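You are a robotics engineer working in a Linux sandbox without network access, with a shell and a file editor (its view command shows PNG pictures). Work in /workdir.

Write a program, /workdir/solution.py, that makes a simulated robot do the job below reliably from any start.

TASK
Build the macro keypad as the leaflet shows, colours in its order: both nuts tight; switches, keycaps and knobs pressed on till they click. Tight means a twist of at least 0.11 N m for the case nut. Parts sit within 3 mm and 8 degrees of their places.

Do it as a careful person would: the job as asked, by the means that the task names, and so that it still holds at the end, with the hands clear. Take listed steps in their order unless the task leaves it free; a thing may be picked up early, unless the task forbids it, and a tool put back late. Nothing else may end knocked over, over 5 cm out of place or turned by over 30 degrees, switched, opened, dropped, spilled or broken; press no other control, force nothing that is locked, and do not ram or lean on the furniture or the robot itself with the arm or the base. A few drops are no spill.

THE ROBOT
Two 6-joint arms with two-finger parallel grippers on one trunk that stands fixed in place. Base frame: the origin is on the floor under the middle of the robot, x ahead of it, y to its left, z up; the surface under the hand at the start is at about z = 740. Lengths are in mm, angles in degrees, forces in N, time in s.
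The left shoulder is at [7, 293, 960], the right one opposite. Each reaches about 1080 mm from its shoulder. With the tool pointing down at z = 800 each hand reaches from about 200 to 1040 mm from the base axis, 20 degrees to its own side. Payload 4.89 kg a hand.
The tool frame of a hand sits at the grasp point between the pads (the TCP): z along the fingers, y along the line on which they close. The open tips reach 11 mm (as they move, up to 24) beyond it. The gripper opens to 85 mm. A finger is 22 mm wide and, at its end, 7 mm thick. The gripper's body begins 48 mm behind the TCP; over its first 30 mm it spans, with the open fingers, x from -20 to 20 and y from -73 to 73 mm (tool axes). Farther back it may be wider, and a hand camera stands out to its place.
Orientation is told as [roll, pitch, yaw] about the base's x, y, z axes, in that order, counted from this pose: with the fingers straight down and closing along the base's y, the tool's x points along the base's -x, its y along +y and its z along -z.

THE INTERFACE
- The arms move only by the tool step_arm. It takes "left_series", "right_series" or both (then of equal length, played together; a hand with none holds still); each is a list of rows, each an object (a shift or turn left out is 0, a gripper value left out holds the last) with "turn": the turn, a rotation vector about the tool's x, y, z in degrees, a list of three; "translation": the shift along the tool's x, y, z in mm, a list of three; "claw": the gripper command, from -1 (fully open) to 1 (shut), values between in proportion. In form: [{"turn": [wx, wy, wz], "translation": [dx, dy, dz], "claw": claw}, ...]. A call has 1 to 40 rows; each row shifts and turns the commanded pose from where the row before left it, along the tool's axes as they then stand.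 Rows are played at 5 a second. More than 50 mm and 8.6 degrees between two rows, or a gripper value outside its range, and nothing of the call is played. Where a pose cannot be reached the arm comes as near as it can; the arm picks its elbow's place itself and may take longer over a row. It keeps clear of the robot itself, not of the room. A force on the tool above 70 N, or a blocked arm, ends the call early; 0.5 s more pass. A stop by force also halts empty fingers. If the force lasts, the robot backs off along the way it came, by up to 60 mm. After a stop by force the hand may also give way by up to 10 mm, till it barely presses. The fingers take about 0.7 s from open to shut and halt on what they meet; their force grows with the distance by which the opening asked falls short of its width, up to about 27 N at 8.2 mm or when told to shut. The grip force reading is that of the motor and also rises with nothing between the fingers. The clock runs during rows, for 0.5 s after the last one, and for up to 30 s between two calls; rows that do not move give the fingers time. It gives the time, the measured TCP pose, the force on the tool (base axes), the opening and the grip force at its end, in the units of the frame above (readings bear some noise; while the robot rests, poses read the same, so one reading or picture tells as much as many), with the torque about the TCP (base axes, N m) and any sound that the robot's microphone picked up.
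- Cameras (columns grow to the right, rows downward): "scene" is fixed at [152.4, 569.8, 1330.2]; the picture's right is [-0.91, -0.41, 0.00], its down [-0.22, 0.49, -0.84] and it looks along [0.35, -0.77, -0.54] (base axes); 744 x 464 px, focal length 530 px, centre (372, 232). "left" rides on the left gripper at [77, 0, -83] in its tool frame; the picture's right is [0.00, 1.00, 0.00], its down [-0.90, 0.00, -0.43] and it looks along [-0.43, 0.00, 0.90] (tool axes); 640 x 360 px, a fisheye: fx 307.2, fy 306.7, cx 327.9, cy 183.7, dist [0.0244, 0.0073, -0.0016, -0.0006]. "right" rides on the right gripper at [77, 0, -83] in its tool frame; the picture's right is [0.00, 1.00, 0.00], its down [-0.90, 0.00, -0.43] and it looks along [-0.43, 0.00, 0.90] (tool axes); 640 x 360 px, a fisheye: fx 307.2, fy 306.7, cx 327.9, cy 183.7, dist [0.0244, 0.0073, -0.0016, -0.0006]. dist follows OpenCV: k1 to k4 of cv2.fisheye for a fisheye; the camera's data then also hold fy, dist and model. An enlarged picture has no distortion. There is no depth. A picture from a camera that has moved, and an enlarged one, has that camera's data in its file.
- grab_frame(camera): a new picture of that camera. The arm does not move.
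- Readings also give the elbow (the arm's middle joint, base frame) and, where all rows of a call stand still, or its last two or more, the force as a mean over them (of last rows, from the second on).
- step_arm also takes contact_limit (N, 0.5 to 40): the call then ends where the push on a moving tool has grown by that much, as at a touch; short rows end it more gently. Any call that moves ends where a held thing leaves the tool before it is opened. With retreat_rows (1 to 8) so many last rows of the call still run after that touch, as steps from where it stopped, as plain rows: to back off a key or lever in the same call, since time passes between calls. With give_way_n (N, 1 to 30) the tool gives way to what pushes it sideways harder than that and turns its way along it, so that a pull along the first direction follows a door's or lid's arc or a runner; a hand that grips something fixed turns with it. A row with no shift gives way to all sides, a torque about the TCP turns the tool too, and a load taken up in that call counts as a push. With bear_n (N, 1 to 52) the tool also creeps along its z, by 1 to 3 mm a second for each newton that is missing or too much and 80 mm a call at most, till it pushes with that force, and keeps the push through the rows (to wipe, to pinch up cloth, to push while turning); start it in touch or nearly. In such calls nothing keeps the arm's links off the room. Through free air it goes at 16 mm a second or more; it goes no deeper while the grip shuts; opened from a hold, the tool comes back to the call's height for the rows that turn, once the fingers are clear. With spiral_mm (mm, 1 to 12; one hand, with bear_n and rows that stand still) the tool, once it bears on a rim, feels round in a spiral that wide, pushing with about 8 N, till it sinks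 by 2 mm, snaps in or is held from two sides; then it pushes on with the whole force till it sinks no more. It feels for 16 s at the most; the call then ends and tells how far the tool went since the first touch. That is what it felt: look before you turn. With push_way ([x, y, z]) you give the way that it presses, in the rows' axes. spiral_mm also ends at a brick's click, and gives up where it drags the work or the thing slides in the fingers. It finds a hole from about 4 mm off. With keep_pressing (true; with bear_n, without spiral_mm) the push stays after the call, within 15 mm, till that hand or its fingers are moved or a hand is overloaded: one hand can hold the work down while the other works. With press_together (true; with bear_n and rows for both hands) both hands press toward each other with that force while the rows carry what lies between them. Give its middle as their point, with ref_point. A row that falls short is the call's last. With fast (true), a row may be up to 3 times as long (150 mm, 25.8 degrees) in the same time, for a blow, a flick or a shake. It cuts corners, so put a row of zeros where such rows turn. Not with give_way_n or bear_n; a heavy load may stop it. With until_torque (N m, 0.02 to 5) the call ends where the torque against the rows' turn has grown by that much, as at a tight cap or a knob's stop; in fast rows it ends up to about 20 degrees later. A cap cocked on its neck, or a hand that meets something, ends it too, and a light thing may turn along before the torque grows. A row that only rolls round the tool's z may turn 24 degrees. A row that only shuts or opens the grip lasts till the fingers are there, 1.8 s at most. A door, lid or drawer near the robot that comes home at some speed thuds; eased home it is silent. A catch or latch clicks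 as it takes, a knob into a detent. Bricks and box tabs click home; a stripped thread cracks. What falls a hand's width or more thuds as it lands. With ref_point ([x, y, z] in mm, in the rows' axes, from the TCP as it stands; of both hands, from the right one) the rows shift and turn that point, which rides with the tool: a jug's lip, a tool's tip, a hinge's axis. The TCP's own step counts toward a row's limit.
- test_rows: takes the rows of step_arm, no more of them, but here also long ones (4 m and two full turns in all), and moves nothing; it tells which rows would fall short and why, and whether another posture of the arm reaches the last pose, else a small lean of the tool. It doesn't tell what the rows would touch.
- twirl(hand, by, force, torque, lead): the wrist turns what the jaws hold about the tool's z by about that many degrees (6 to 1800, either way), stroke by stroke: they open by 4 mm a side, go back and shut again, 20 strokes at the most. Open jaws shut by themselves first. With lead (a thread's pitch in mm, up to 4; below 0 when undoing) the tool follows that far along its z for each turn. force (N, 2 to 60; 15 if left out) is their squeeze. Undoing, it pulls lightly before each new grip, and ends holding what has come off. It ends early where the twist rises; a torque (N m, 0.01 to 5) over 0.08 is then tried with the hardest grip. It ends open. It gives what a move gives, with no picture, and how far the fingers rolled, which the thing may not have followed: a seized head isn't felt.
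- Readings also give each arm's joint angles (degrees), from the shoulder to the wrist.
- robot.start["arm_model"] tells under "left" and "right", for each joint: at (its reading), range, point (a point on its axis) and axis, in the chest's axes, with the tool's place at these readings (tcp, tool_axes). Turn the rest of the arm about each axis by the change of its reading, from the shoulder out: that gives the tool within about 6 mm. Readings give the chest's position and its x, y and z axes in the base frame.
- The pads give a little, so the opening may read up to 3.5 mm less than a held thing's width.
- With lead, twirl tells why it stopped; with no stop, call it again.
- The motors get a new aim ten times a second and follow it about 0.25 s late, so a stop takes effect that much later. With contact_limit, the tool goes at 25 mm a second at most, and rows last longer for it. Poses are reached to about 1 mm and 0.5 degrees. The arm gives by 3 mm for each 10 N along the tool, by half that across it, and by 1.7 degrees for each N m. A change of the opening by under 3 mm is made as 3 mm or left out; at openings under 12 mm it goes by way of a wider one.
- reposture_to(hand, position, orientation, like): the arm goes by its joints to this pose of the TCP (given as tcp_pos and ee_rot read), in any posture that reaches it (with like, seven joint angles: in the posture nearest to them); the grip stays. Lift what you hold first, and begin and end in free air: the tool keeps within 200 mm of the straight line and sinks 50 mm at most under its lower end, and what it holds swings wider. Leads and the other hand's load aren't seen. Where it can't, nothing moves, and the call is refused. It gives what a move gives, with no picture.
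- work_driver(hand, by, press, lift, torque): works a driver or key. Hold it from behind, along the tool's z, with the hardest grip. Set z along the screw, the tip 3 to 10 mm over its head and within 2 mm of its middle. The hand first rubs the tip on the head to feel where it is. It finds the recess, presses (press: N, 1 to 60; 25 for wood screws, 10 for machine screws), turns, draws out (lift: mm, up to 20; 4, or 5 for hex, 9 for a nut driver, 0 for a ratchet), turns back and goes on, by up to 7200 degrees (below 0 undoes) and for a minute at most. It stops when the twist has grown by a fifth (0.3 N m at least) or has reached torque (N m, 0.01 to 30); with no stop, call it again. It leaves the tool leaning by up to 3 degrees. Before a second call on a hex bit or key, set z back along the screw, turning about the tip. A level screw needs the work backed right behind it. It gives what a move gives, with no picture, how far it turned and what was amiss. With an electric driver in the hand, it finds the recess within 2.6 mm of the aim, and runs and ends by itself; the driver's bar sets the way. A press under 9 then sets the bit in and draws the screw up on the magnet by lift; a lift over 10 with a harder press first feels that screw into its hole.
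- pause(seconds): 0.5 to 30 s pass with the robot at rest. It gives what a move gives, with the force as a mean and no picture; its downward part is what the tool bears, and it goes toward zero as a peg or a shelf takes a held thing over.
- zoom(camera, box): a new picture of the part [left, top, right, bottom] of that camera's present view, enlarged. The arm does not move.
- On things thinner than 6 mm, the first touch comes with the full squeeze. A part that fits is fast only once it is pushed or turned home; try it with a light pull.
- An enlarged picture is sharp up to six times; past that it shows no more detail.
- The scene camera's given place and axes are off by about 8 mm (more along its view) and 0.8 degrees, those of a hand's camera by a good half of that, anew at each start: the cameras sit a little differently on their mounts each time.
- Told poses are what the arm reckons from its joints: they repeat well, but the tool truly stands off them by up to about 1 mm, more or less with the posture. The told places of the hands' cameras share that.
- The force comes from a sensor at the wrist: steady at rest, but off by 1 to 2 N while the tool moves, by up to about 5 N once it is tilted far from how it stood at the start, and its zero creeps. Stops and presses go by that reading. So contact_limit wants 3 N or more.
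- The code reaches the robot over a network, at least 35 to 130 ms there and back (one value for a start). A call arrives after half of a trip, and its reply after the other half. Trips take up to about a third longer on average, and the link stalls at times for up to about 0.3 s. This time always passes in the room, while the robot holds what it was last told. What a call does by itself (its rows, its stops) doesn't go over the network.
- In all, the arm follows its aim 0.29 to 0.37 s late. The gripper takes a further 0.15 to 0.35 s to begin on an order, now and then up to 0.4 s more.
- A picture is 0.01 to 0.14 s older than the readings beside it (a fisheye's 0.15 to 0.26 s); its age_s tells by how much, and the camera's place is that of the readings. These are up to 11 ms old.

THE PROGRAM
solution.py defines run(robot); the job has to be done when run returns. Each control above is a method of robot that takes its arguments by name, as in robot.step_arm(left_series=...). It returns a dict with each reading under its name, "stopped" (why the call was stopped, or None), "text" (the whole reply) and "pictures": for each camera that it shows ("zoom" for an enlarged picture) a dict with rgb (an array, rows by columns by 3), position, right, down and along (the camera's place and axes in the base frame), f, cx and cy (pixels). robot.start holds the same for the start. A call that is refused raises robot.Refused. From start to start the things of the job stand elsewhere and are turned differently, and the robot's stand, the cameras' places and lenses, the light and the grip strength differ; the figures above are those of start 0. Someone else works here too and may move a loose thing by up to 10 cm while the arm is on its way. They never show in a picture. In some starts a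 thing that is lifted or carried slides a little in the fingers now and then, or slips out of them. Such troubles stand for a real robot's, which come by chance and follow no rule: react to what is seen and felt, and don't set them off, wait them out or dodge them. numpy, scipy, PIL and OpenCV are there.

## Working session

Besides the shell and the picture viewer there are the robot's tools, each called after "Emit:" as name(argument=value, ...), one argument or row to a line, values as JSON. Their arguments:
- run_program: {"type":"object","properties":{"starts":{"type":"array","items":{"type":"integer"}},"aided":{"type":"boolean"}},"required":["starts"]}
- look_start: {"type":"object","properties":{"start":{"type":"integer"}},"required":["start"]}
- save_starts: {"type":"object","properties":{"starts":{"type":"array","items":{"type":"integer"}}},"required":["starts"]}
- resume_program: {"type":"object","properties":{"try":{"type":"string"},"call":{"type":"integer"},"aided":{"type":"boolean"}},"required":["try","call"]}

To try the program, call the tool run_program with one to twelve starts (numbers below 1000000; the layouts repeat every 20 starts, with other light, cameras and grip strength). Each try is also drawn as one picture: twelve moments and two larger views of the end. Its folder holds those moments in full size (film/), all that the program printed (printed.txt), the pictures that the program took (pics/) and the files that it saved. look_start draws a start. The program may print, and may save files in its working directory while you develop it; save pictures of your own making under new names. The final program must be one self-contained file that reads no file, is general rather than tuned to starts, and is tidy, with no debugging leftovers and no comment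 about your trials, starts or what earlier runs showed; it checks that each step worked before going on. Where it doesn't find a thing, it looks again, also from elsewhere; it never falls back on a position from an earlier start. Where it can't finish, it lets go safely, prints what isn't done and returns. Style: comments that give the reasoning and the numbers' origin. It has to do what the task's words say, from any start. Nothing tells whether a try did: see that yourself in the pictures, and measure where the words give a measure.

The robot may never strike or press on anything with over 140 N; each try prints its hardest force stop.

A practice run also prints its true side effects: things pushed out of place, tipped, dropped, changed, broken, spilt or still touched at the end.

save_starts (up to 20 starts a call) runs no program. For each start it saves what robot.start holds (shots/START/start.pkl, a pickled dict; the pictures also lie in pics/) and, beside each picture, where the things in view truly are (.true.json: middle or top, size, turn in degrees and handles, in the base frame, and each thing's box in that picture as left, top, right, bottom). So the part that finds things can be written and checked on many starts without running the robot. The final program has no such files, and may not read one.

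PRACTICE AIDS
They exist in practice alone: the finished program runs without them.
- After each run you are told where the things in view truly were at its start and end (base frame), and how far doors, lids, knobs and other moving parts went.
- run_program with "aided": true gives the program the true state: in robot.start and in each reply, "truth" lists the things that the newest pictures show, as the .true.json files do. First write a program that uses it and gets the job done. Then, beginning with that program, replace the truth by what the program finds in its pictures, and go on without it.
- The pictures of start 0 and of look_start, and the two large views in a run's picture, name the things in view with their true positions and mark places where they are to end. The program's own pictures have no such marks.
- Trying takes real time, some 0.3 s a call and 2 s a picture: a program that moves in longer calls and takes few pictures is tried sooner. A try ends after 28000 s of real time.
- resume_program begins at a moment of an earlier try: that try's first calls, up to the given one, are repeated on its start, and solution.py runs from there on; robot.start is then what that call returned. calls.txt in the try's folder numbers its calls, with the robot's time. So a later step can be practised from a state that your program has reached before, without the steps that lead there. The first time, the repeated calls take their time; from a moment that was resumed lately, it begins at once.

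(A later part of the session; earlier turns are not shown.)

```bash
cd /workdir && export OMP_NUM_THREADS=1 OPENBLAS_NUM_THREADS=1; for r in runs/043_*/; do echo $r $(grep -c "snap" $r/log.txt) snaps $(grep -c "rose to the torque" $r/log.txt) rose; grep -E "SHORT|FINISH|NUDGE|No click" $r/log.txt | cut -c1-120; grep -B2 -A4 TROUBLE $r/log.txt | grep -E "TROUBLE|fit " | cut -c1-120; done; grep -E "battery" runs/043_start56/log.txt | cut -c1-130; ls runs/043_start56 | grep -v -E "state|map"; python dev/stat.py 042 043 | cut -c1-170
```

```text
runs/043_start42/ 14 snaps 2 rose
   698 c221    fit switch [510.3  89.4 748.2] y9.6 t0.0 s0.87 d [0.12 0.05 0.  ] 2.7s
   698 c221 TROUBLE the switch isn't where it was
   760 c249    fit switch [502.5  14.1 748.2] y35.6 t0.0 s1.73 d [-0.24 -0.29  0.  ] 2.9s
runs/043_start44/ 14 snaps 2 rose
  1135 c456 TROUBLE the fingers closed to 0 mm at the blue cap
  1194 c485    fit cap [ 604.6 -205.   748.2] y30.2 t0.0 s1.64 d [ 0.29  0.1  -0.  ] 1.8s
runs/043_start47/ 14 snaps 2 rose
runs/043_start50/ 14 snaps 2 rose
   818 c303    fit switch [599.7 205.  748.2] y53.5 t0.0 s0.72 d [ 0.05 -0.65  0.  ] 2.3s
   818 c303 TROUBLE the switch isn't where it was
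   877 c331    fit switch [597.1 125.2 748.2] y30.0 t0.0 s1.63 d [-0.97 -0.28  0.  ] 2.6s
   958 c376 TROUBLE the red cap left the fingers
  1018 c403    fit cap [ 508.  -191.1  750.6] y45.5 t108.0 s1.63 d [0.57 0.57 0.02] 3.6s
  1128 c460 TROUBLE the yellow cap left the fingers
  1189 c488    fit cap [ 598.1 -179.4  758.6] y22.7 t108.0 s1.58 d [1.43 0.72 0.02] 2.1s
runs/043_start52/ 14 snaps 2 rose
   853 c286    fit switch [542.7  86.8 740.2] y48.7 t0.0 s0.70 d [-0.15  0.23 -0.  ] 2.5s
   853 c286 TROUBLE the switch isn't where it was
   916 c314    fit switch [539.9 137.6 740.2] y50.9 t0.0 s1.69 d [-0.29  0.57  0.  ] 2.4s
runs/043_start56/ 14 snaps 2 rose
  1292 c542 TROUBLE the fingers closed to 0 mm at the knob
  1351 c571    fit knob [ 710.8 -324.9  748.2] y7.1 t0.0 s1.62 d [-0.6   0.11  0.  ] 0.8s
runs/043_start91/ 14 snaps 2 rose
    83 c68    fit battery [651.4 236.9 750.2] y0.0 t180.0 q0.24 d [2.83 2.01 2.  ]
    83 c68    fit battery [712.3 -49.3 772.2] y90.0 t180.0 q0.00 d [ 0. -0. 10.]
   175 c109    fit battery [805.7 160.7 748.2] y161.6 t0.0 q0.64 d [-0.02 -0.03  0.  ]
   232 c126 TAKE battery
   237 c130    fit battery [805.9 160.7 748.2] y161.4 t0.0 q0.67 d [ 0.25  0.07 -0.  ]
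   237 c130   pick battery left [805.9 160.7 773. ] y-18.6 t0.0 w 46 gap 4 risk 3.0
   252 c137    check_hold battery q0.85 d [-0.41 -0.02 -0.  ] rot [ 0.   -0.93 -0.  ]
   252 c137    check_hold battery q0.86 d [-0.21 -0.01 -0.26] rot [ 0.   -0.72 -0.  ]
   262 c143    seat_error battery q0.81 d [ 0.16 -0.23 -0.18] rot [ 0.06  0.91 -0.43]
calls.txt
events.pkl
film
film.png
log.txt
pics
printed.txt
solution.py
weight 28 h [7.3 7.8 8.8] d [-0.2 -0.   0.3  0.   0.8  0. ] sd [0.5 0.2 0.6 0.  1.3 0. ] seat q0.87 dz [-1.4 -0.4 -0.1]
     042_33c95 0.82 [-0.   0.   0.  -0.   0.3  0. ] [] [] 0
     042_33c95 0.87 [-0.8  0.1  1.1 -0.  -0.6  0. ] [7.7, 8.0] [] 1
     042_38c121 0.81 [-0.3  0.1 -0.  -0.   1.9 -0. ] [] [] 0
     042_38c121 0.82 [ 0.2  0.2 -0.6 -0.   2.3  0. ] [7.0, 7.8] [] 1
     042_40c120 0.82 [-0.2  0.3  0.   0.   0.1 -0. ] [] [] 0
     042_40c120 0.9 [-1.   0.1  1.1  0.  -0.8 -0. ] [8.1, 8.1] [] 1
     042_41c121 0.77 [-0.3  0.1  0.  -0.   0.5  0. ] [] [] 0
     042_41c121 0.91 [-1.2  0.1  1.3 -0.  -0.6  0. ] [7.7, 7.5] [] 1
     042_46c82 0.79 [ 0.1 -0.2 -0.   0.   2.4 -0. ] [] [] 0
     042_46c82 0.79 [-0.3 -0.   0.4  0.   2.1 -0. ] [7.9, 8.1] [] 1
     042_48c82 0.76 [ 0.5 -0.3  0.  -0.  -0.1  0. ] [] [] 0
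     042_48c82 0.83 [-0.2 -0.1  0.9 -0.  -0.8  0. ] [7.7, 7.3] [] 1
     042_49c82 0.76 [ 0.  -0.5  0.   0.  -0.2 -0. ] [] [] 0
     042_49c82 0.87 [-1.  -0.   1.3  0.  -1.2 -0. ] [7.3, 7.6] [] 1
     043_42c82 0.78 [ 0.1 -0.  -0.   0.   2.  -0. ] [] [] 0
     043_42c82 0.8 [ 1.1 -0.7 -1.1  0.   2.7 -0. ] [7.7, 7.8] [] 1
     043_44c83 0.77 [ 0.2 -0.3  0.  -0.   0.1  0. ] [] [] 0
     043_44c83 0.87 [-0.6 -0.2  0.9 -0.  -0.6  0. ] [7.8, 7.6] [] 1
     043_47c120 0.77 [ 0.3 -0.2  0.  -0.   1.8  0. ] [] [] 0
     043_47c120 0.77 [-0.  -0.1  0.3 -0.   1.6  0. ] [7.6, 8.2] [] 1
     043_50c83 0.81 [ 0.6  0.7 -0.  -0.   2.6  0. ] [] [] 0
     043_50c83 0.8 [-0.3  0.   1.1 -0.   1.8  0. ] [7.5, 8.8] [] 1
     043_52c96 0.75 [-0.5  0.2 -0.  -0.   1.6 -0. ] [] [] 0
     043_52c96 0.74 [-0.4  0.1 -0.1  0.   1.6 -0. ] [7.5, 7.9] [] 1
     043_56c120 0.68 [-0.7 -0.  -0.  -0.   1.7  0. ] [] [] 0
     043_56c120 0.68 [-0.6 -0.  -0.1 -0.   1.8  0. ] [7.7, 7.8] [] 1
     043_91c121 0.84 [-0.4 -0.1  0.  -0.  -0.4  0. ] [] [] 0
     043_91c121 0.87 [-0.9 -0.1  0.5 -0.  -0.9  0. ] [7.4, 8.1] [] 1
battery 28 h [7.4 7.6 8.8] d [ 0.1 -0.1  0.1  0.  -0.4  0. ] sd [0.5 0.2 0.6 0.  0.8 0. ] seat q0.67 dz [-0.6 -0.   5.9]
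     042_33c114 0.79 [-0.4  0.1 -0.  -0.   0.4  0. ] [] [] 0
     042_33c114 0.81 [ 0.1 -0.1 -0.7 -0.   0.9  0. ] [7.6, 8.0] [] 1
     042_38c138 0.86 [-0.5 -0.1 -0.   0.  -1.1 -0. ] [] [] 0
     042_38c138 0.87 [-0.2 -0.1 -0.4  0.  -0.8 -0. ] [8.1, 7.6] [] 1
     042_40c137 0.85 [ 0.1  0.   0.  -0.  -0.3  0. ] [] [] 0
     042_40c137 0.86 [-0.1  0.   0.3 -0.  -0.5  0. ] [7.5, 7.4] [] 1
     042_41c138 0.82 [ 0.2 -0.1  0.  -0.  -0.1  0. ] [] [] 0
     042_41c138 0.84 [-0.2 -0.1  0.6 -0.  -0.8 -0. ] [7.6, 7.8] [] 1
     042_46c137 0.84 [ 0.1 -0.   0.  -0.  -0.5 -0. ] [] [] 0
     042_46c137 0.84 [ 0.  -0.   0.1 -0.  -0.6 -0. ] [7.4, 7.9] [] 1
     042_48c101 0.84 [ 0.1 -0.  -0.   0.  -0.9 -0. ] [] [] 0
     042_48c101 0.85 [ 0.3 -0.  -0.3  0.  -0.6 -0. ] [7.7, 9.0, 7.5, 9.6, 7.6, 9.3] [] 1
     042_49c137 0.86 [-0.1 -0.  -0.  -0.  -1.1  0. ] [] [] 0
     042_49c137 0.86 [ 0.  -0.  -0.1 -0.  -1.   0. ] [7.5, 8.8] [] 2
     043_42c101 0.8 [ 0.1 -0.   0.  -0.   0.2  0. ] [] [] 0
     043_42c101 0.83 [-0.3 -0.   0.4 -0.  -0.2  0. ] [7.1, 7.6] [] 1
     043_44c100 0.78 [ 2.  -0.9  0.  -0.   3.1  0. ] [] [] 0
     043_44c100 0.87 [ 0.  -0.1  2.7 -0.  -0.5  0. ] [7.5, 7.4] [] 1
     043_47c137 0.88 [ 0.4 -0.1  0.  -0.  -0.6  0. ] [] [] 0
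     043_47c137 0.88 [ 0.4 -0.1 -0.  -0.  -0.6  0. ] [7.6, 7.5] [] 1
     043_50c100 0.81 [ 0.9  0.2  0.  -0.  -0.1  0. ] [] [] 0
     043_50c100 0.85 [ 0.2 -0.1  0.9 -0.  -0.9  0. ] [6.4, 7.8] [] 1
     043_52c113 0.85 [ 0.2 -0.  -0.   0.  -0.8 -0. ] [] [] 0
     043_52c113 0.85 [ 0.4 -0.  -0.2  0.  -0.7 -0. ] [7.8, 7.9] [] 1
     043_56c137 0.85 [-0.4 -0.  -0.   0.  -0.9 -0. ] [] [] 0
     043_56c137 0.86 [-0.2 -0.  -0.3  0.  -0.7 -0. ] [6.6, 7.5] [] 1
     043_91c138 0.83 [ 0.1 -0.1 -0.  -0.  -0.9  0. ] [] [] 0
     043_91c138 0.83 [ 0.2 -0.1 -0.2 -0.  -0.6  0. ] [7.9, 7.5] [] 1
board 28 h [-0.3  0.3  1.5] d [-0.4 -0.2  0.2 -0.   1.  -0.1] sd [0.5 0.2 0.3 0.2 1.1 0.2] seat q0.69 dz [-0.6  0.1  0.5]
     042_33c135 0.67 [-0.6 -0.2 -0.   0.1  1.8 -0.1] [] [] 0
     042_33c135 0.67 [-0.5 -0.2 -0.1  0.1  1.8 -0.2] [0.5, 0.3] [] 1
     042_38c159 0.7 [-0.6  0.3  0.  -0.2  1.2  0.1] [] [] 0
     042_38c159 0.7 [-0.8  0.2  0.3 -0.3  0.9 -0.1] [0.6, 1.0] [] 1
     042_40c158 0.65 [ 0.5 -0.3  0.   0.1  0.8 -0.1] [] [] 0
     042_40c158 0.7 [ 0.2 -0.1  0.5  0.2  0.4 -0. ] [-0.3, 1.3] [] 1
     042_41c159 0.63 [-1.  -0.3  0.  -0.2  1.9 -0.1] [] [] 0
     042_41c159 0.67 [-1.4  0.2  1.  -0.2  1.  -0.1] [0.2, 0.8] [] 1
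     042_46c158 0.62 [-0.6 -0.3  0.  -0.1  1.4 -0. ] [] [] 0
     042_46c158 0.66 [-0.5 -0.2  0.4 -0.1  0.5 -0.1] [0.3, -0.2] [] 1
     042_48c135 0.71 [ 0.5 -0.2  0.   0.1 -1.9  0. ] [] [] 0
     042_48c135 0.72 [ 0.3 -0.2  0.2  0.1 -2.1  0. ] [0.2, 1.1] [] 1
     042_49c188 0.58 [-0.5 -0.4  0.  -0.1  1.8 -0.4] [] [] 0
     042_49c188 0.64 [-0.8 -0.2  0.7  0.1  1.3 -0.3] [0.6, 0.2] [] 1
     043_42c122 0.63 [-0.8 -0.2 -0.  -0.1  1.5  0.4] [] [] 0
     043_42c122 0.63 [-0.8 -0.2 -0.  -0.1  1.5  0.4] [-0.1, 1.5] [] 1
     043_44c121 0.65 [-0.7 -0.2 -0.  -0.1  1.8  0.2] [] [] 0
     043_44c121 0.65 [-0.7 -0.2 -0.  -0.1  1.8  0.1] [0.4, -0.3] [] 1
     043_47c158 0.65 [ 0.2 -0.5  0.  -0.5 -0.3 -0.3] [] [] 0
     043_47c158 0.72 [-0.2 -0.2  0.6 -0.1 -0.4  0. ] [0.7, 0.2] [] 1
     043_50c121 0.67 [ 0.1 -0.3  0.   0.1  0.3  0. ] [] [] 0
     043_50c121 0.68 [-0.  -0.2  0.2  0.2  0.2  0. ] [0.2, -0.2] [] 1
     043_52c136 0.56 [-1.  -0.4  0.  -0.6  3.2 -0.4] [] [] 0
     043_52c136 0.65 [-1.5 -0.2  1.2 -0.1  2.8 -0.1] [0.8, 0.2] [] 1
     043_56c160 0.72 [-0.1 -0.2  0.   0.1  0.8 -0.2] [] [] 0
     043_56c160 0.72 [-0.1 -0.2  0.   0.1  0.8 -0.2] [0.1, 0.5] [] 1
     043_91c159 0.64 [-0.  -0.3  0.   0.   1.6 -0.1] [] [] 0
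     043_91c159 0.66 [-0.1 -0.2  0.3  0.1  1.1 -0. ] [0.2, 0.3] [] 1
plate 28 h [1.6 2.1 3.5] d [-0.1  0.   0.1  0.  -0.2  0. ] sd [0.2 0.1 0.3 0.  0.2 0. ] seat q0.63 dz [-2.3 -1.1  1.6]
     042_33c180 0.71 [-0.2  0.1  0.  -0.  -0.2 -0. ] [] [] 0
     042_33c180 0.71 [-0.3  0.1  0.1 -0.  -0.2 -0. ] [2.6, 2.2] [] 1
     042_38c183 0.71 [-0.1 -0.1  0.  -0.  -0.7  0. ] [] [] 0
     042_38c183 0.71 [-0.2 -0.1  0.1 -0.  -0.7  0. ] [2.5, 2.0] [] 1
     042_40c180 0.63 [-0.3  0.1  0.   0.   0.1  0. ] [] [] 0
     042_40c180 0.64 [-0.4  0.1  0.2  0.   0.   0. ] [2.9, 2.5] [] 1
     042_41c181 0.59 [-0.1 -0.1  0.   0.   0.2  0. ] [] [] 0
     042_41c181 0.69 [-0.6  0.   0.8 -0.  -0.2  0. ] [1.8, 1.6] [] 2
     042_46c180 0.76 [-0.1  0.1 -0.  -0.  -0.3  0. ] [] [] 0
     042_46c180 0.77 [ 0.   0.1 -0.2  0.  -0.2  0. ] [2.2, 2.0] [] 1
     042_48c180 0.76 [-0.1  0.  -0.  -0.  -0.3  0. ] [] [] 0
     042_48c180 0.75 [-0.1  0.  -0.  -0.  -0.3  0. ] [2.0, 2.1] [] 1
     042_49c210 0.64 [-0.3 -0.1 -0.  -0.  -0.1  0. ] [] [] 0
     042_49c210 0.64 [-0.2 -0.1 -0.1 -0.  -0.1  0. ] [2.2, 1.9] [] 1
     043_42c167 0.7 [0.3 0.1 0.  0.  0.3 0. ] [] [] 0
     043_42c167 0.71 [0.2 0.1 0.4 0.  0.1 0. ] [2.3, 2.6] [] 1
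     043_44c166 0.72 [ 0.2 -0.   0.  -0.   0.1 -0. ] [] [] 0
     043_44c166 0.75 [ 0.   0.1  0.4 -0.  -0.1 -0. ] [2.4, 2.9] [] 1
     043_47c180 0.72 [ 0.  -0.  -0.   0.  -0.1  0. ] [] [] 0
     043_47c180 0.72 [ 0.  -0.  -0.   0.  -0.1  0. ] [2.4, 2.1] [] 1
     043_50c166 0.55 [ 0.2  0.1  0.  -0.  -0.4  0. ] [] [] 0
     043_50c166 0.68 [-0.5 -0.   1.2 -0.  -0.3  0. ] [2.3, 2.5] [] 1
     043_52c182 0.76 [ 0.2 -0.   0.  -0.  -0.  -0. ] [] [] 0
     043_52c182 0.76 [ 0.1 -0.   0.1 -0.  -0.1 -0. ] [2.5, 2.1] [] 1
     043_56c182 0.76 [ 0.1 -0.1 -0.   0.  -0.5  0. ] [] [] 0
     043_56c182 0.76 [ 0.3 -0.1 -0.2 -0.  -0.5  0. ] [2.4, 3.5] [] 2
     043_91c181 0.69 [-0.2 -0.1  0.  -0.  -0.3  0. ] [] [] 0
     043_91c181 0.68 [-0.2 -0.1  0.  -0.  -0.3  0. ] [2.1, 1.9] [] 1
nut 56 h [5.5 5.9 6.3] d [-0.1 -0.   0.2 -0.   0.3  0. ] sd [0.3 0.1 0.4 0.1 0.3 0. ] seat q0.72 dz [-1.8 -0.7  0.1]
     042_33c200 0.83 [ 0.2 -0.   0.   0.   0.7  0. ] [] [] 0
     042_33c200 0.84 [-0.1 -0.   0.4  0.   0.8  0. ] [4.4, 6.1] [] 1
     042_33c247 0.81 [ 0.2  0.   0.  -0.1  0.1  0. ] [] [] 0
     042_33c247 0.83 [-0.2 -0.1  0.7 -0.2  0.4 -0. ] [3.5, 5.9] [] 1
     042_38c203 0.83 [-0.   0.   0.  -0.1  0.2  0. ] [] [] 0
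     042_38c203 0.85 [-0.3 -0.   0.4 -0.1  0.3  0. ] [4.2, 5.9] [] 1
     042_38c236 0.88 [-0.4 -0.  -0.   0.2  0.2 -0. ] [] [] 0
     042_38c236 0.88 [-0.3 -0.  -0.1  0.2  0.2 -0. ] [5.2, 5.6] [] 1
     042_40c201 0.86 [-0.2  0.1  0.  -0.1  0.4  0. ] [] [] 0
     042_40c201 0.86 [-0.5  0.1  0.4 -0.2  0.6 -0. ] [5.8, 5.9] [] 1
     042_40c249 0.82 [-0.1 -0.   0.   0.2  0.3  0. ] [] [] 0
     042_40c249 0.83 [-0.7  0.   0.8  0.2  0.6  0. ] [4.5, 5.9] [] 1
     042_41c204 0.82 [0.6 0.  0.  0.1 0.3 0. ] [] [] 0
     042_41c204 0.84 [-0.1 -0.   1.1  0.1  0.8 -0. ] [4.8, 6.1] [] 1
     042_41c225 0.85 [ 0.3 -0.   0.   0.   0.3  0. ] [] [] 0
     042_41c225 0.85 [-0.   0.   0.4  0.   0.4  0. ] [4.2, 5.9] [] 1
     042_46c201 0.84 [ 0.3  0.1  0.  -0.1 -0.1  0. ] [] [] 0
     042_46c201 0.85 [-0.2  0.   0.8 -0.1  0.2  0. ] [5.4, 6.1] [] 1
     042_46c234 0.71 [ 1.4  0.2  0.  -0.2 -0.6  0. ] [] [] 0
     042_46c234 0.82 [-0.   0.1  2.3 -0.4  0.6  0. ] [4.3, 5.5] [] 1
     042_48c200 0.84 [ 0.4  0.   0.  -0.1  0.2  0. ] [] [] 0
     042_48c200 0.84 [ 0.2 -0.   0.4 -0.2  0.4  0. ] [4.4, 5.9] [] 1
     042_48c221 0.84 [ 0.3 -0.   0.  -0.1  0.6 -0. ] [] [] 0
     042_48c221 0.85 [ 0.1 -0.   0.3 -0.1  0.7 -0. ] [3.7, 5.7] [] 1
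     042_49c263 0.83 [ 0.1  0.   0.  -0.1  0.4 -0. ] [] [] 0
     042_49c263 0.84 [-0.1  0.1  0.4 -0.1  0.6 -0. ] [5.2, 5.8] [] 1
     042_49c316 0.79 [ 0.2 -0.1  0.  -0.1  0.6  0. ] [] [] 0
     042_49c316 0.82 [-0.3 -0.1  0.7 -0.1  0.8  0. ] [5.0, 6.1] [] 1
     043_42c188 0.86 [-0.2 -0.   0.  -0.2 -0.1 -0. ] [] [] 0
     043_42c188 0.86 [-0.3 -0.   0.2 -0.2  0.   0. ] [3.9, 6.1] [] 1
     043_42c208 0.83 [-0.  -0.   0.   0.1  0.5  0.1] [] [] 0
     043_42c208 0.84 [-0.3 -0.   0.4  0.1  0.5  0. ] [4.4, 5.7] [] 1
     043_44c186 0.81 [-0.2 -0.1  0.   0.1 -0.1 -0. ] [] [] 0
     043_44c186 0.82 [-0.6 -0.1  0.5  0.1  0.2 -0. ] [4.0, 5.8] [] 1
     043_44c220 0.83 [ 0.4  0.   0.  -0.1  0.3 -0. ] [] [] 0
     043_44c220 0.86 [-0.1  0.   0.7 -0.1  0.5 -0. ] [4.3, 6.2] [] 1
     043_47c200 0.87 [ 0.1 -0.1  0.  -0.   0.4  0. ] [] [] 0
     043_47c200 0.86 [-0.1 -0.1  0.3 -0.   0.6  0. ] [5.7, 6.3] [] 1
     043_47c221 0.81 [ 0.2 -0.1  0.  -0.   0.4  0. ] [] [] 0
     043_47c221 0.85 [-0.5 -0.1  1.  -0.1  0.5  0. ] [4.4, 6.0] [] 1
     043_50c189 0.84 [ 0.2 -0.1  0.   0.1  0.  -0. ] [] [] 0
     043_50c189 0.85 [-0.1 -0.   0.4  0.1  0.2 -0. ] [4.8, 6.1] [] 1
     043_50c209 0.86 [-0.1 -0.1  0.   0.2  0.2 -0. ] [] [] 0
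     043_50c209 0.86 [-0.4 -0.   0.4  0.2  0.3 -0. ] [4.3, 6.0] [] 1
     043_52c202 0.84 [-0.1 -0.   0.  -0.1  0.2  0.1] [] [] 0
     043_52c202 0.85 [-0.2 -0.   0.2 -0.1  0.2  0.1] [4.0, 5.9] [] 1
     043_52c235 0.82 [ 0.   0.   0.  -0.1 -0.1  0. ] [] [] 0
     043_52c235 0.81 [-0.2  0.   0.3 -0.1  0.   0.1] [4.4, 6.1] [] 1
     043_56c205 0.87 [-0.2 -0.  -0.  -0.   0.4  0. ] [] [] 0
     043_56c205 0.87 [-0.  -0.  -0.3 -0.   0.3  0. ] [4.3, 8.0, 4.9, 7.8, 5.0, 7.5] [(9, 0.3), (9, 0.4), (9, 0.1)] 1
     043_56c270 0.89 [-0.1 -0.  -0.   0.   0.6  0. ] [] [] 0
     043_56c270 0.89 [ 0.1 -0.  -0.2  0.   0.5  0.1] [4.6, 6.0] [] 1
     043_91c202 0.86 [-0.5 -0.  -0.   0.1  0.3 -0. ] [] [] 0
     043_91c202 0.87 [-0.2 -0.  -0.3  0.1  0.2 -0. ] [4.9, 5.9] [] 1
     043_91c222 0.86 [ 0.  -0.1 -0.   0.   0.4  0. ] [] [] 0
     043_91c222 0.85 [ 0.2 -0.  -0.2  0.   0.4  0. ] [3.9, 5.7] [] 1
switch 168 h [1.1 1.4 7.4] d [-0.2 -0.  -0.1  0.  -0.6 -0. ] sd [0.3 0.  0.3 0.2 0.3 0.1] seat q0.81 dz [-0.   0.4  1. ]
     042_33c267 0.83 [-0.  -0.1  0.  -0.1 -1.3  0.1] [] [] 0
     042_33c267 0.83 [-0.4 -0.1  0.6 -0.2 -1.2  0.1] [0.5, 1.7] [(22, 1.5)] 1
     042_33c288 0.85 [-0.5  0.  -0.   0.1 -0.6 -0.1] [] [] 0
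     042_33c288 0.86 [-0.4  0.  -0.1  0.1 -0.6 -0.1] [0.9, 1.8] [(22, 1.4)] 1
     042_33c307 0.84 [ 0.4  0.  -0.  -0.3 -0.8  0.1] [] [] 0
     042_33c307 0.84 [ 0.5  0.  -0.1 -0.2 -0.9  0.1] [1.2, 1.6] [(22, 1.2)] 1
     042_33c326 0.87 [ 0.1  0.  -0.   0.1 -0.5 -0.1] [] [] 0
     042_33c326 0.87 [ 0.1  0.  -0.1  0.1 -0.4 -0.1] [-1.4, 1.2] [(22, 1.1)] 1
     042_33c345 0.81 [-0.2  0.  -0.  -0.2 -0.2  0.1] [] [] 0
     042_33c345 0.82 [ 0.2  0.  -0.6 -0.2  0.2  0.1] [0.1, 1.6] [(22, 1.3)] 1
     042_33c377 0.86 [-0.8  0.   0.  -0.2 -1.1  0. ] [] [] 0
     042_33c377 0.86 [-0.8  0.   0.1 -0.2 -1.   0. ] [-0.6, 1.4] [(22, 1.5)] 1
     042_38c256 0.86 [-0.2 -0.1 -0.  -0.  -0.6 -0. ] [] [] 0
     042_38c256 0.86 [-0.1 -0.1 -0.2 -0.  -0.6 -0. ] [0.4, 1.4] [(22, 2.4)] 1
     042_38c275 0.85 [-0.1 -0.1 -0.   0.  -0.8 -0.1] [] [] 0
< truncated lines 232-397 >
..., 1.4] [(22, 1.3)] 1
     042_38c372 0.86 [ 0.1  0.   0.   0.2  0.9 -0.1] [] [] 0
     042_38c372 0.86 [-0.   0.   0.1  0.2  0.9 -0.1] [0.9, 2.1] [(22, 2.1)] 1
     042_38c391 0.86 [-0.1 -0.   0.  -0.1  1.2  0.1] [] [] 0
     042_38c391 0.87 [-0.3 -0.1  0.3 -0.1  1.2  0.1] [-0.3, 1.5] [(22, 1.2)] 1
     042_38c410 0.88 [-0.4 -0.1 -0.  -0.3  0.9  0.2] [] [] 0
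     042_38c410 0.87 [-0.3 -0.1 -0.1 -0.3  0.8  0.2] [-0.2, 1.3] [(22, 1.2)] 1
     042_38c429 0.87 [ 0.1 -0.1  0.  -0.1  0.9  0.1] [] [] 0
     042_38c429 0.87 [-0.1 -0.1  0.2 -0.1  0.9  0.1] [1.2, 1.2] [(22, 1.2)] 1
     042_38c448 0.87 [ 0.2 -0.   0.   0.1  0.2 -0.1] [] [] 0
     042_38c448 0.87 [-0.1 -0.1  0.4  0.   0.4 -0.1] [0.7, 1.7] [(22, 1.6)] 1
     042_38c467 0.87 [-0.4 -0.1  0.  -0.1  0.8  0.1] [] [] 0
     042_38c467 0.87 [-0.4 -0.1  0.  -0.1  0.9  0.1] [1.1, 1.3] [(22, 1.0)] 1
     042_40c385 0.84 [-0.5 -0.   0.  -0.1  1.2  0.2] [] [] 0
     042_40c385 0.86 [-0.9 -0.   0.5 -0.1  1.1  0.2] [0.6, 1.6] [(22, 1.5)] 1
     042_40c404 0.87 [-0.3  0.1  0.   0.   0.9 -0. ] [] [] 0
     042_40c404 0.88 [-0.6  0.   0.5  0.   0.9 -0. ] [0.5, 1.3] [(22, 1.2)] 1
     042_40c436 0.87 [-0.1  0.   0.  -0.   0.8  0.1] [] [] 0
     042_40c436 0.89 [-0.5  0.   0.5  0.   0.8  0.1] [0.8, 1.5] [(22, 1.3)] 1
     042_40c455 0.87 [-0.2  0.   0.   0.   1.3 -0. ] [] [] 0
     042_40c455 0.88 [-0.5  0.   0.4  0.   1.3  0. ] [0.5, 1.4] [(22, 1.5)] 1
     042_40c474 0.87 [-0.4  0.1  0.   0.2  0.9 -0.1] [] [] 0
     042_40c474 0.87 [-0.5  0.1  0.2  0.2  1.  -0.1] [0.6, 1.3] [(22, 1.1)] 1
     042_40c493 0.86 [ 0.   0.   0.  -0.1  1.1  0. ] [] [] 0
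     042_40c493 0.88 [-0.2  0.   0.3  0.   1.1  0. ] [0.3, 1.8] [(22, 1.6)] 1
     042_41c362 0.85 [ 0.1 -0.   0.  -0.   0.9  0.1] [] [] 0
     042_41c362 0.86 [-0.1 -0.   0.4 -0.   0.9  0.1] [0.8, 1.3] [(22, 0.9)] 1
     042_41c381 0.85 [ 0.4 -0.   0.  -0.   0.7  0.1] [] [] 0
     042_41c381 0.86 [ 0.2 -0.   0.3 -0.1  0.7  0.1] [1.1, 1.5] [(22, 1.4)] 1
     042_41c400 0.87 [ 0.1 -0.  -0.  -0.1  0.8  0.1] [] [] 0
     042_41c400 0.87 [ 0.1  0.  -0.  -0.1  0.8  0.1] [1.1, 1.4] [(22, 1.4)] 1
     042_41c432 0.87 [-0.1  0.  -0.   0.2  0.9 -0.1] [] [] 0
     042_41c432 0.87 [-0.1  0.  -0.   0.2  0.9 -0.1] [0.2, 1.2] [(22, 1.3)] 1
     042_41c464 0.86 [ 0.3  0.   0.  -0.   1.   0.1] [] [] 0
     042_41c464 0.87 [ 0.  -0.   0.4 -0.1  1.   0.1] [-0.1, 1.6] [(22, 1.1)] 1
     042_41c483 0.82 [ 0.2  0.   0.   0.   0.9 -0. ] [] [] 0
     042_41c483 0.83 [ 0.2  0.   0.  -0.   0.9 -0. ] [1.1, 1.7] [(22, 1.5)] 1
     042_46c370 0.83 [ 0.2 -0.2  0.  -0.2  1.1  0. ] [] [] 0
     042_46c370 0.86 [-0.3 -0.1  0.7 -0.2  1.1  0.1] [0.1, 1.5] [(22, 1.2)] 1
     042_46c390 0.87 [ 0.1 -0.1  0.  -0.2  0.9  0.1] [] [] 0
     042_46c390 0.87 [ 0.  -0.1  0.1 -0.2  0.9  0.1] [0.6, 0.9] [(22, 0.9)] 1
     042_46c409 0.85 [ 0.3  0.   0.  -0.   0.4 -0.1] [] [] 0
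     042_46c409 0.85 [ 0.2  0.   0.2 -0.   0.4 -0.1] [0.3, 1.2] [(22, 1.0)] 1
     042_46c441 0.73 [ 1.3  0.1  0.  -0.   0.4 -0. ] [] [] 0
     042_46c441 0.87 [ 0.2 -0.   1.8 -0.1  0.9  0.1] [0.6, 1.3] [(22, 1.3)] 1
     042_46c460 0.87 [-0.3 -0.   0.   0.   0.4 -0. ] [] [] 0
     042_46c460 0.87 [-0.4 -0.   0.2 -0.   0.4 -0. ] [0.2, 1.3] [(22, 1.1)] 1
     042_46c479 0.87 [ 0.1  0.1  0.   0.1  0.8 -0.1] [] [] 0
     042_46c479 0.88 [ 0.   0.1  0.1  0.1  0.8 -0.1] [0.9, 1.3] [(22, 1.4)] 1
     042_48c369 0.87 [ 0.1  0.   0.   0.1  0.4 -0.1] [] [] 0
     042_48c369 0.87 [-0.1  0.   0.3  0.1  0.5 -0. ] [0.7, 1.5] [(22, 1.2)] 1
     042_48c389 0.83 [ 0.   0.  -0.  -0.   0.5  0.1] [] [] 0
     042_48c389 0.83 [ 0.3  0.  -0.4 -0.   0.5  0.1] [0.6, 1.5] [(22, 1.3)] 1
     042_48c408 0.83 [-0.1 -0.  -0.   0.1  0.8 -0.1] [] [] 0
     042_48c408 0.83 [ 0.2 -0.  -0.5  0.   0.6 -0.1] [0.1, 1.5] [(22, 1.1)] 1
     042_48c427 0.88 [ 0.  -0.  -0.  -0.1  0.8  0.1] [] [] 0
     042_48c427 0.88 [ 0.1 -0.  -0.  -0.1  0.9  0.1] [1.5, 1.4] [(22, 1.0)] 1
     042_48c446 0.85 [-0.1 -0.   0.  -0.   0.9  0.1] [] [] 0
     042_48c446 0.85 [-0.2 -0.   0.1 -0.   0.9  0.1] [0.2, 1.6] [(22, 1.3)] 1
     042_48c465 0.82 [-0.3 -0.1 -0.  -0.1  1.1  0.1] [] [] 0
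     042_48c465 0.82 [ 0.1 -0.1 -0.6 -0.1  0.9  0.1] [0.4, 1.1] [(22, 1.3)] 1
     042_49c457 0.81 [ 0.3 -0.   0.  -0.1  0.9  0.2] [] [] 0
     042_49c457 0.86 [-0.3  0.   0.9 -0.1  0.9  0.2] [1.1, 1.2] [(22, 1.9)] 1
     042_49c508 0.85 [-0.1  0.1  0.   0.   0.5 -0. ] [] [] 0
     042_49c508 0.86 [-0.3  0.1  0.3  0.   0.6 -0. ] [0.4, 1.4] [(22, 1.3)] 1
     042_49c527 0.86 [ 0.1  0.1  0.   0.1  0.6 -0.1] [] [] 0
     042_49c527 0.87 [-0.2  0.1  0.5  0.   0.7 -0. ] [0.9, 1.4] [(22, 1.2)] 1
     042_49c572 0.87 [-0.  -0.   0.   0.   0.4 -0.1] [] [] 0
     042_49c572 0.89 [-0.3 -0.   0.5  0.   0.5 -0.1] [0.8, 1.4] [(22, 1.3)] 1
     042_49c591 0.69 [ 1.  -0.   0.  -0.  -0.4 -0. ] [] [] 0
     042_49c591 0.86 [-0.3  0.   2.4  0.   0.5 -0.1] [0.9, 1.2] [(22, 1.4)] 1
     042_49c610 0.89 [ 0.   0.  -0.   0.1  1.  -0.1] [] [] 0
     042_49c610 0.89 [ 0.   0.  -0.   0.   1.  -0.1] [0.4, 1.4] [(22, 1.4)] 1
     043_42c373 0.8 [-0.7  0.1  0.   0.1  1.1 -0.1] [] [] 0
     043_42c373 0.85 [-1.3  0.1  0.8  0.1  1.1 -0.1] [0.5, 1.2] [(22, 2.1)] 1
     043_42c393 0.87 [ 0.4 -0.   0.  -0.1  0.8  0. ] [] [] 0
     043_42c393 0.87 [ 0.3 -0.   0.1 -0.1  0.8  0.1] [0.4, 1.6] [(22, 1.3)] 1
     043_42c412 0.88 [-0.1 -0.1  0.  -0.   1.  -0.1] [] [] 0
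     043_42c412 0.88 [-0.2 -0.1  0.2  0.   1.  -0.1] [0.9, 1.4] [(22, 1.1)] 1
     043_42c444 0.88 [ 0.  -0.   0.  -0.1  1.1  0.1] [] [] 0
     043_42c444 0.87 [-0.1 -0.   0.1 -0.   1.1  0. ] [0.6, 1.3] [(22, 1.1)] 1
     043_42c463 0.68 [ 1.3 -0.1  0.  -0.   0.4 -0. ] [] [] 0
     043_42c463 0.87 [-0.  -0.1  2.1 -0.   1.  -0. ] [-0.4, 1.6] [(22, 1.5)] 1
     043_42c482 0.87 [ 0.2 -0.1  0.  -0.1  0.8  0.1] [] [] 0
     043_42c482 0.87 [ 0.1 -0.1  0.1 -0.   0.8  0.1] [-0.2, 1.5] [(22, 1.3)] 1
     043_44c371 0.83 [ 0.2 -0.1  0.  -0.2  1.1  0.1] [] [] 0
     043_44c371 0.86 [-0.3 -0.1  0.7 -0.2  1.   0.1] [0.0, 1.6] [(22, 1.2)] 1
     043_44c390 0.82 [ 0.5 -0.   0.  -0.   0.8  0.1] [] [] 0
     043_44c390 0.83 [ 0.5 -0.   0.  -0.1  0.8  0.1] [0.4, 1.7] [(22, 1.8)] 1
     043_44c409 0.85 [ 0.4 -0.   0.  -0.   0.8  0. ] [] [] 0
     043_44c409 0.86 [ 0.1  0.   0.4 -0.   0.9  0. ] [0.2, 1.5] [(22, 1.3)] 1
     043_44c441 0.86 [-0.1 -0.   0.   0.   0.7  0. ] [] [] 0
     043_44c441 0.87 [-0.2  0.   0.3  0.   0.8  0.1] [1.1, 1.9] [(22, 1.6)] 1
     043_44c492 0.87 [ 0.2 -0.   0.  -0.   0.8  0.1] [] [] 0
     043_44c492 0.87 [ 0.  -0.   0.2 -0.   0.8  0.1] [1.2, 1.3] [(22, 1.1)] 1
     043_44c511 0.86 [-0.2 -0.   0.  -0.   0.8  0. ] [] [] 0
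     043_44c511 0.86 [-0.3 -0.   0.2 -0.   0.8  0. ] [0.5, 1.3] [(22, 1.2)] 1
     043_47c370 0.84 [ 0.1 -0.   0.   0.   0.2  0. ] [] [] 0
     043_47c370 0.87 [-0.4 -0.   0.7  0.   0.3  0. ] [0.8, 1.6] [(22, 1.5)] 1
     043_47c389 0.85 [ 0.3 -0.1  0.   0.1  0.9 -0.1] [] [] 0
     043_47c389 0.86 [ 0.1 -0.1  0.3  0.1  0.9 -0. ] [0.4, 1.0] [(22, 1.2)] 1
     043_47c408 0.84 [ 0.2 -0.1  0.   0.   0.8 -0.1] [] [] 0
     043_47c408 0.85 [-0.  -0.1  0.3  0.   0.9 -0.1] [0.7, 1.5] [(22, 1.4)] 1
     043_47c427 0.85 [ 0.1 -0.1  0.  -0.   0.8  0. ] [] [] 0
     043_47c427 0.88 [-0.3 -0.1  0.6 -0.   0.8  0. ] [0.4, 1.4] [(22, 1.5)] 1
     043_47c446 0.87 [ 0.2 -0.1  0.   0.   0.9 -0. ] [] [] 0
     043_47c446 0.87 [ 0.  -0.   0.3 -0.   0.9 -0. ] [0.3, 1.1] [(22, 1.2)] 1
     043_47c478 0.81 [ 0.3 -0.1  0.  -0.1  1.1  0.1] [] [] 0
     043_47c478 0.82 [ 0.2 -0.1  0.2 -0.1  1.1  0.1] [0.4, 1.5] [(22, 1.4)] 1
     043_50c423 0.86 [ 0.3 -0.   0.  -0.1  1.1  0.1] [] [] 0
     043_50c423 0.87 [ 0.1 -0.   0.2 -0.1  1.1  0.1] [-0.5, 1.5] [(22, 1.3)] 1
     043_50c442 0.88 [-0.1 -0.   0.  -0.   1.   0.1] [] [] 0
     043_50c442 0.88 [-0.1 -0.   0.  -0.   1.   0.1] [0.9, 1.6] [(22, 1.8)] 1
     043_50c510 0.81 [ 0.8  0.   0.   0.1  0.8 -0.2] [] [] 0
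     043_50c510 0.88 [ 0.  -0.1  1.1  0.1  1.  -0.1] [0.9, 1.1] [(22, 2.1)] 1
     043_50c530 0.88 [-0.3  0.   0.  -0.   0.8  0.1] [] [] 0
     043_50c530 0.87 [-0.3  0.   0.1 -0.   0.8  0.1] [-0.1, 1.3] [(22, 1.3)] 1
     043_50c549 0.86 [ 0.1 -0.1  0.  -0.1  0.8  0. ] [] [] 0
     043_50c549 0.87 [-0.1 -0.   0.3 -0.1  0.8  0.1] [0.1, 1.3] [(22, 1.1)] 1
     043_50c568 0.85 [-0.3 -0.  -0.   0.   1.  -0.1] [] [] 0
     043_50c568 0.85 [-0.2 -0.  -0.1  0.   1.  -0.1] [0.8, 1.3] [(22, 1.2)] 1
     043_52c412 0.85 [-0.1 -0.   0.  -0.   0.8  0. ] [] [] 0
     043_52c412 0.86 [-0.2 -0.   0.1  0.   0.8  0. ] [1.2, 1.1] [(22, 1.1)] 1
     043_52c431 0.82 [ 0.2 -0.  -0.  -0.1  0.6  0.1] [] [] 0
     043_52c431 0.83 [ 0.3 -0.  -0.2 -0.1  0.6  0.1] [0.1, 1.5] [(22, 1.0)] 1
     043_52c450 0.87 [ 0.1  0.   0.  -0.   0.6  0. ] [] [] 0
     043_52c450 0.88 [-0.1  0.   0.3 -0.1  0.7  0.1] [0.0, 1.3] [(22, 1.1)] 1
     043_52c469 0.87 [ 0.   0.   0.   0.1  1.2 -0.1] [] [] 0
     043_52c469 0.87 [-0.2  0.   0.2  0.   1.2 -0. ] [0.9, 1.8] [(22, 1.8)] 1
     043_52c514 0.86 [-0.   0.   0.  -0.   0.8  0.1] [] [] 0
     043_52c514 0.87 [-0.2  0.   0.2 -0.   0.9  0.1] [0.9, 1.3] [(22, 1.1)] 1
     043_52c533 0.86 [ 0.1  0.   0.  -0.1  0.5 -0. ] [] [] 0
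     043_52c533 0.86 [ 0.1  0.   0.1 -0.1  0.5 -0. ] [0.7, 1.6] [(22, 1.4)] 1
     043_56c406 0.86 [-0.1 -0.  -0.  -0.1  0.6  0. ] [] [] 0
     043_56c406 0.86 [-0.  -0.  -0.1 -0.1  0.5  0. ] [0.3, 1.4] [(22, 1.2)] 1
     043_56c425 0.87 [-0.   0.  -0.   0.1  0.8 -0.1] [] [] 0
     043_56c425 0.88 [ 0.1  0.1 -0.1  0.1  0.8 -0.1] [0.7, 1.3] [(22, 0.9)] 1
     043_56c470 0.89 [ 0.   0.  -0.  -0.   0.5 -0. ] [] [] 0
     043_56c470 0.89 [ 0.1  0.  -0.1  0.   0.6 -0. ] [0.6, 1.5] [(22, 1.4)] 1
     043_56c489 0.88 [-0.2  0.1 -0.   0.1  0.4 -0.1] [] [] 0
     043_56c489 0.88 [-0.2  0.1 -0.1  0.1  0.4 -0.1] [0.6, 1.7] [(22, 1.6)] 1
     043_56c508 0.88 [-0.   0.1 -0.   0.   0.6 -0.1] [] [] 0
     043_56c508 0.88 [ 0.   0.1 -0.   0.   0.6 -0.1] [0.7, 1.7] [(22, 1.2)] 1
     043_56c527 0.86 [-0.2  0.  -0.  -0.   0.5  0.1] [] [] 0
     043_56c527 0.86 [ 0.1  0.1 -0.4 -0.   0.4  0.1] [0.6, 1.3] [(22, 1.2)] 1
     043_91c357 0.86 [-0.4 -0.  -0.   0.1  0.8 -0.1] [] [] 0
     043_91c357 0.86 [-0.4 -0.  -0.1  0.1  0.8 -0.1] [1.5, 1.3] [(22, 1.2)] 1
     043_91c377 0.87 [-0.2  0.  -0.  -0.1  0.4  0.1] [] [] 0
     043_91c377 0.87 [-0.1  0.  -0.1 -0.1  0.4  0.1] [0.8, 1.7] [(22, 1.4)] 1
     043_91c396 0.88 [-0.1  0.1 -0.   0.2  0.8 -0.1] [] [] 0
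     043_91c396 0.87 [ 0.1  0.1 -0.2  0.2  0.8 -0.1] [0.2, 1.5] [(22, 1.5)] 1
     043_91c415 0.87 [-0.1  0.  -0.   0.1  0.8 -0.1] [] [] 0
     043_91c415 0.87 [-0.1  0.  -0.1  0.1  0.8 -0.1] [0.4, 1.4] [(22, 1.2)] 1
     043_91c434 0.88 [-0.2  0.1 -0.   0.1  0.6 -0.1] [] [] 0
     043_91c434 0.88 [-0.1  0.1 -0.2  0.1  0.6 -0.1] [0.5, 1.2] [(22, 1.1)] 1
     043_91c453 0.82 [ 0.2  0.  -0.  -0.1  0.8  0.1] [] [] 0
     043_91c453 0.82 [ 0.4  0.  -0.4 -0.1  0.8  0.1] [0.6, 1.5] [(22, 1.2)] 1
knob 56 h [0.8 1.1 9.8] d [-0.1 -0.   0.  -0.  -0.7  0. ] sd [0.2 0.  0.2 0.1 0.2 0. ] seat q0.70 dz [-1.4 -0.8  0.8]
     042_33c511 0.81 [ 0.2 -0.1  0.  -0.2 -0.9 -0. ] [] [] 0
     042_33c511 0.83 [-0.2 -0.1  0.6 -0.1 -0.7 -0. ] [0.1, 1.2] [(22, 1.8)] 2
     042_33c537 0.85 [-0.2 -0.   0.  -0.1 -1.   0. ] [] [] 0
     042_33c537 0.86 [-0.5 -0.   0.5 -0.  -0.9 -0. ] [-0.4, 9.2] [(9, 8.4), (22, 2.9)] 2
     042_38c486 0.85 [-0.   0.   0.  -0.2 -0.8  0. ] [] [] 0
     042_38c486 0.86 [-0.2 -0.   0.3 -0.2 -0.7 -0. ] [-0.8, 9.3] [(9, 8.3), (22, 1.9)] 2
     042_38c513 0.86 [-0.1  0.   0.  -0.1 -0.9 -0. ] [] [] 0
     042_38c513 0.86 [-0.1  0.   0.  -0.1 -0.9 -0. ] [-0.4, 9.1] [(9, 8.3), (22, 1.3)] 2
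     042_40c512 0.83 [ 0.1  0.   0.   0.  -0.5 -0. ] [] [] 0
     042_40c512 0.85 [-0.2  0.   0.4 -0.1 -0.5 -0. ] [-0.1, 1.2] [(22, 1.2)] 2
     042_40c538 0.83 [-0.  -0.   0.  -0.1 -0.5 -0. ] [] [] 0
     042_40c538 0.84 [-0.2 -0.   0.3 -0.1 -0.4 -0. ] [-0.3, 1.2] [(22, 1.9)] 2
     042_41c502 0.85 [-0.5  0.  -0.   0.  -0.7  0.1] [] [] 0
     042_41c502 0.85 [-0.3  0.  -0.3  0.  -0.8  0.1] [-0.3, 0.9] [(22, 1.4)] 2
     042_41c528 0.83 [-0.1 -0.   0.  -0.  -0.8 -0. ] [] [] 0
     042_41c528 0.83 [-0.1 -0.   0.   0.  -0.8 -0. ] [-0.9, 9.2] [(9, 8.0), (22, 1.3)] 2
     042_46c498 0.87 [ 0.2 -0.   0.   0.1 -0.7 -0.1] [] [] 0
     042_46c498 0.88 [-0.1 -0.   0.4  0.1 -0.6 -0.1] [-1.1, 1.3] [(22, 1.3)] 2
     042_46c536 0.85 [ 0.1 -0.  -0.   0.  -1.   0.1] [] [] 0
     042_46c536 0.85 [ 0.1 -0.  -0.1  0.  -1.   0.1] [-0.7, 0.8] [(22, 1.2)] 2
     042_48c484 0.84 [-0.3  0.  -0.  -0.  -0.9  0. ] [] [] 0
     042_48c484 0.84 [-0.   0.  -0.3  0.  -0.9  0. ] [0.3, 1.0] [(22, 1.3)] 2
     042_48c510 0.83 [-0.   0.  -0.  -0.1 -0.6 -0. ] [] [] 0
     042_48c510 0.84 [ 0.1  0.  -0.1 -0.1 -0.6 -0. ] [-0.6, 6.7] [(9, 5.9), (22, 1.5)] 2
     042_49c629 0.8 [ 0.1  0.1  0.  -0.1 -0.7  0.1] [] [] 0
     042_49c629 0.81 [-0.2  0.1  0.4 -0.1 -0.6  0.1] [-1.2, 0.8] [(22, 1.3)] 2
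     042_49c680 0.83 [-0.3 -0.   0.   0.3 -1.2  0. ] [] [] 0
     042_49c680 0.84 [-0.5 -0.   0.2  0.4 -1.1  0. ] [-0.1, 9.1] [(9, 8.3), (22, 1.2)] 2
     043_42c501 0.85 [-0.1 -0.   0.   0.1 -0.8  0. ] [] [] 0
     043_42c501 0.85 [-0.3 -0.   0.2  0.1 -0.8  0. ] [-0.9, 1.0] [(22, 1.5)] 2
     043_42c553 0.84 [-0.1 -0.   0.  -0.1 -0.8  0.1] [] [] 0
     043_42c553 0.84 [-0.2 -0.   0.1 -0.1 -0.7  0.1] [-0.2, 1.3] [(22, 2.0)] 2
     043_44c530 0.82 [-0.1  0.   0.   0.1 -0.7 -0. ] [] [] 0
     043_44c530 0.82 [-0.3  0.   0.2  0.1 -0.7 -0. ] [-0.4, 0.9] [(22, 1.6)] 2
     043_44c555 0.84 [ 0.1  0.   0.  -0.1 -0.6 -0. ] [] [] 0
     043_44c555 0.84 [-0.   0.   0.2 -0.1 -0.6 -0. ] [-0.7, 1.0] [(22, 1.8)] 2
     043_47c497 0.83 [ 0.4  0.   0.  -0.1 -0.9 -0. ] [] [] 0
     043_47c497 0.85 [ 0.   0.   0.5 -0.2 -0.9 -0. ] [-0.5, 1.1] [(22, 2.3)] 2
     043_47c523 0.82 [ 0.2 -0.   0.  -0.1 -0.8 -0. ] [] [] 0
     043_47c523 0.83 [-0.2 -0.   0.6 -0.1 -0.7 -0. ] [0.0, 1.0] [(22, 1.5)] 2
     043_50c587 0.88 [-0.4  0.  -0.   0.  -0.6 -0. ] [] [] 0
     043_50c587 0.87 [-0.2  0.  -0.2  0.  -0.6 -0. ] [-1.0, 0.8] [(22, 1.9)] 2
     043_50c612 0.85 [-0.1 -0.  -0.   0.  -0.6 -0. ] [] [] 0
     043_50c612 0.85 [ 0.  -0.  -0.1  0.  -0.6  0. ] [-0.9, 1.2] [(22, 1.8)] 2
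     043_52c552 0.81 [-0.2 -0.   0.  -0.3 -0.7  0. ] [] [] 0
     043_52c552 0.81 [-0.3 -0.   0.1 -0.3 -0.7  0. ] [-0.9, 1.0] [(22, 1.2)] 2
     043_52c577 0.83 [ 0.1 -0.1  0.  -0.2 -0.6 -0. ] [] [] 0
     043_52c577 0.84 [-0.1 -0.1  0.2 -0.2 -0.6 -0. ] [0.0, 0.9] [(22, 1.6)] 2
     043_56c578 0.83 [-0.  -0.  -0.   0.  -0.8 -0. ] [] [] 0
     043_56c578 0.84 [ 0.2 -0.  -0.4  0.1 -0.8  0. ] [-0.7, 1.1] [(22, 1.2)] 2
     043_56c604 0.82 [-0.5 -0.1 -0.   0.2 -1.  -0. ] [] [] 0
     043_56c604 0.86 [ 0.1 -0.  -0.7  0.1 -1.  -0. ] [-1.4, 1.0] [(22, 1.1)] 2
     043_91c472 0.84 [-0.1 -0.  -0.   0.1 -0.9  0. ] [] [] 0
     043_91c472 0.84 [-0.  -0.  -0.1  0.1 -0.9  0. ] [-0.6, 9.8] [(9, 8.5), (22, 1.1)] 2
     043_91c499 0.85 [ 0.3  0.  -0.  -0.  -0.5 -0. ] [] [] 0
     043_91c499 0.86 [ 0.5  0.  -0.2  0.  -0.5 -0. ] [-0.3, 9.1] [(9, 8.1), (22, 1.5)] 2
```

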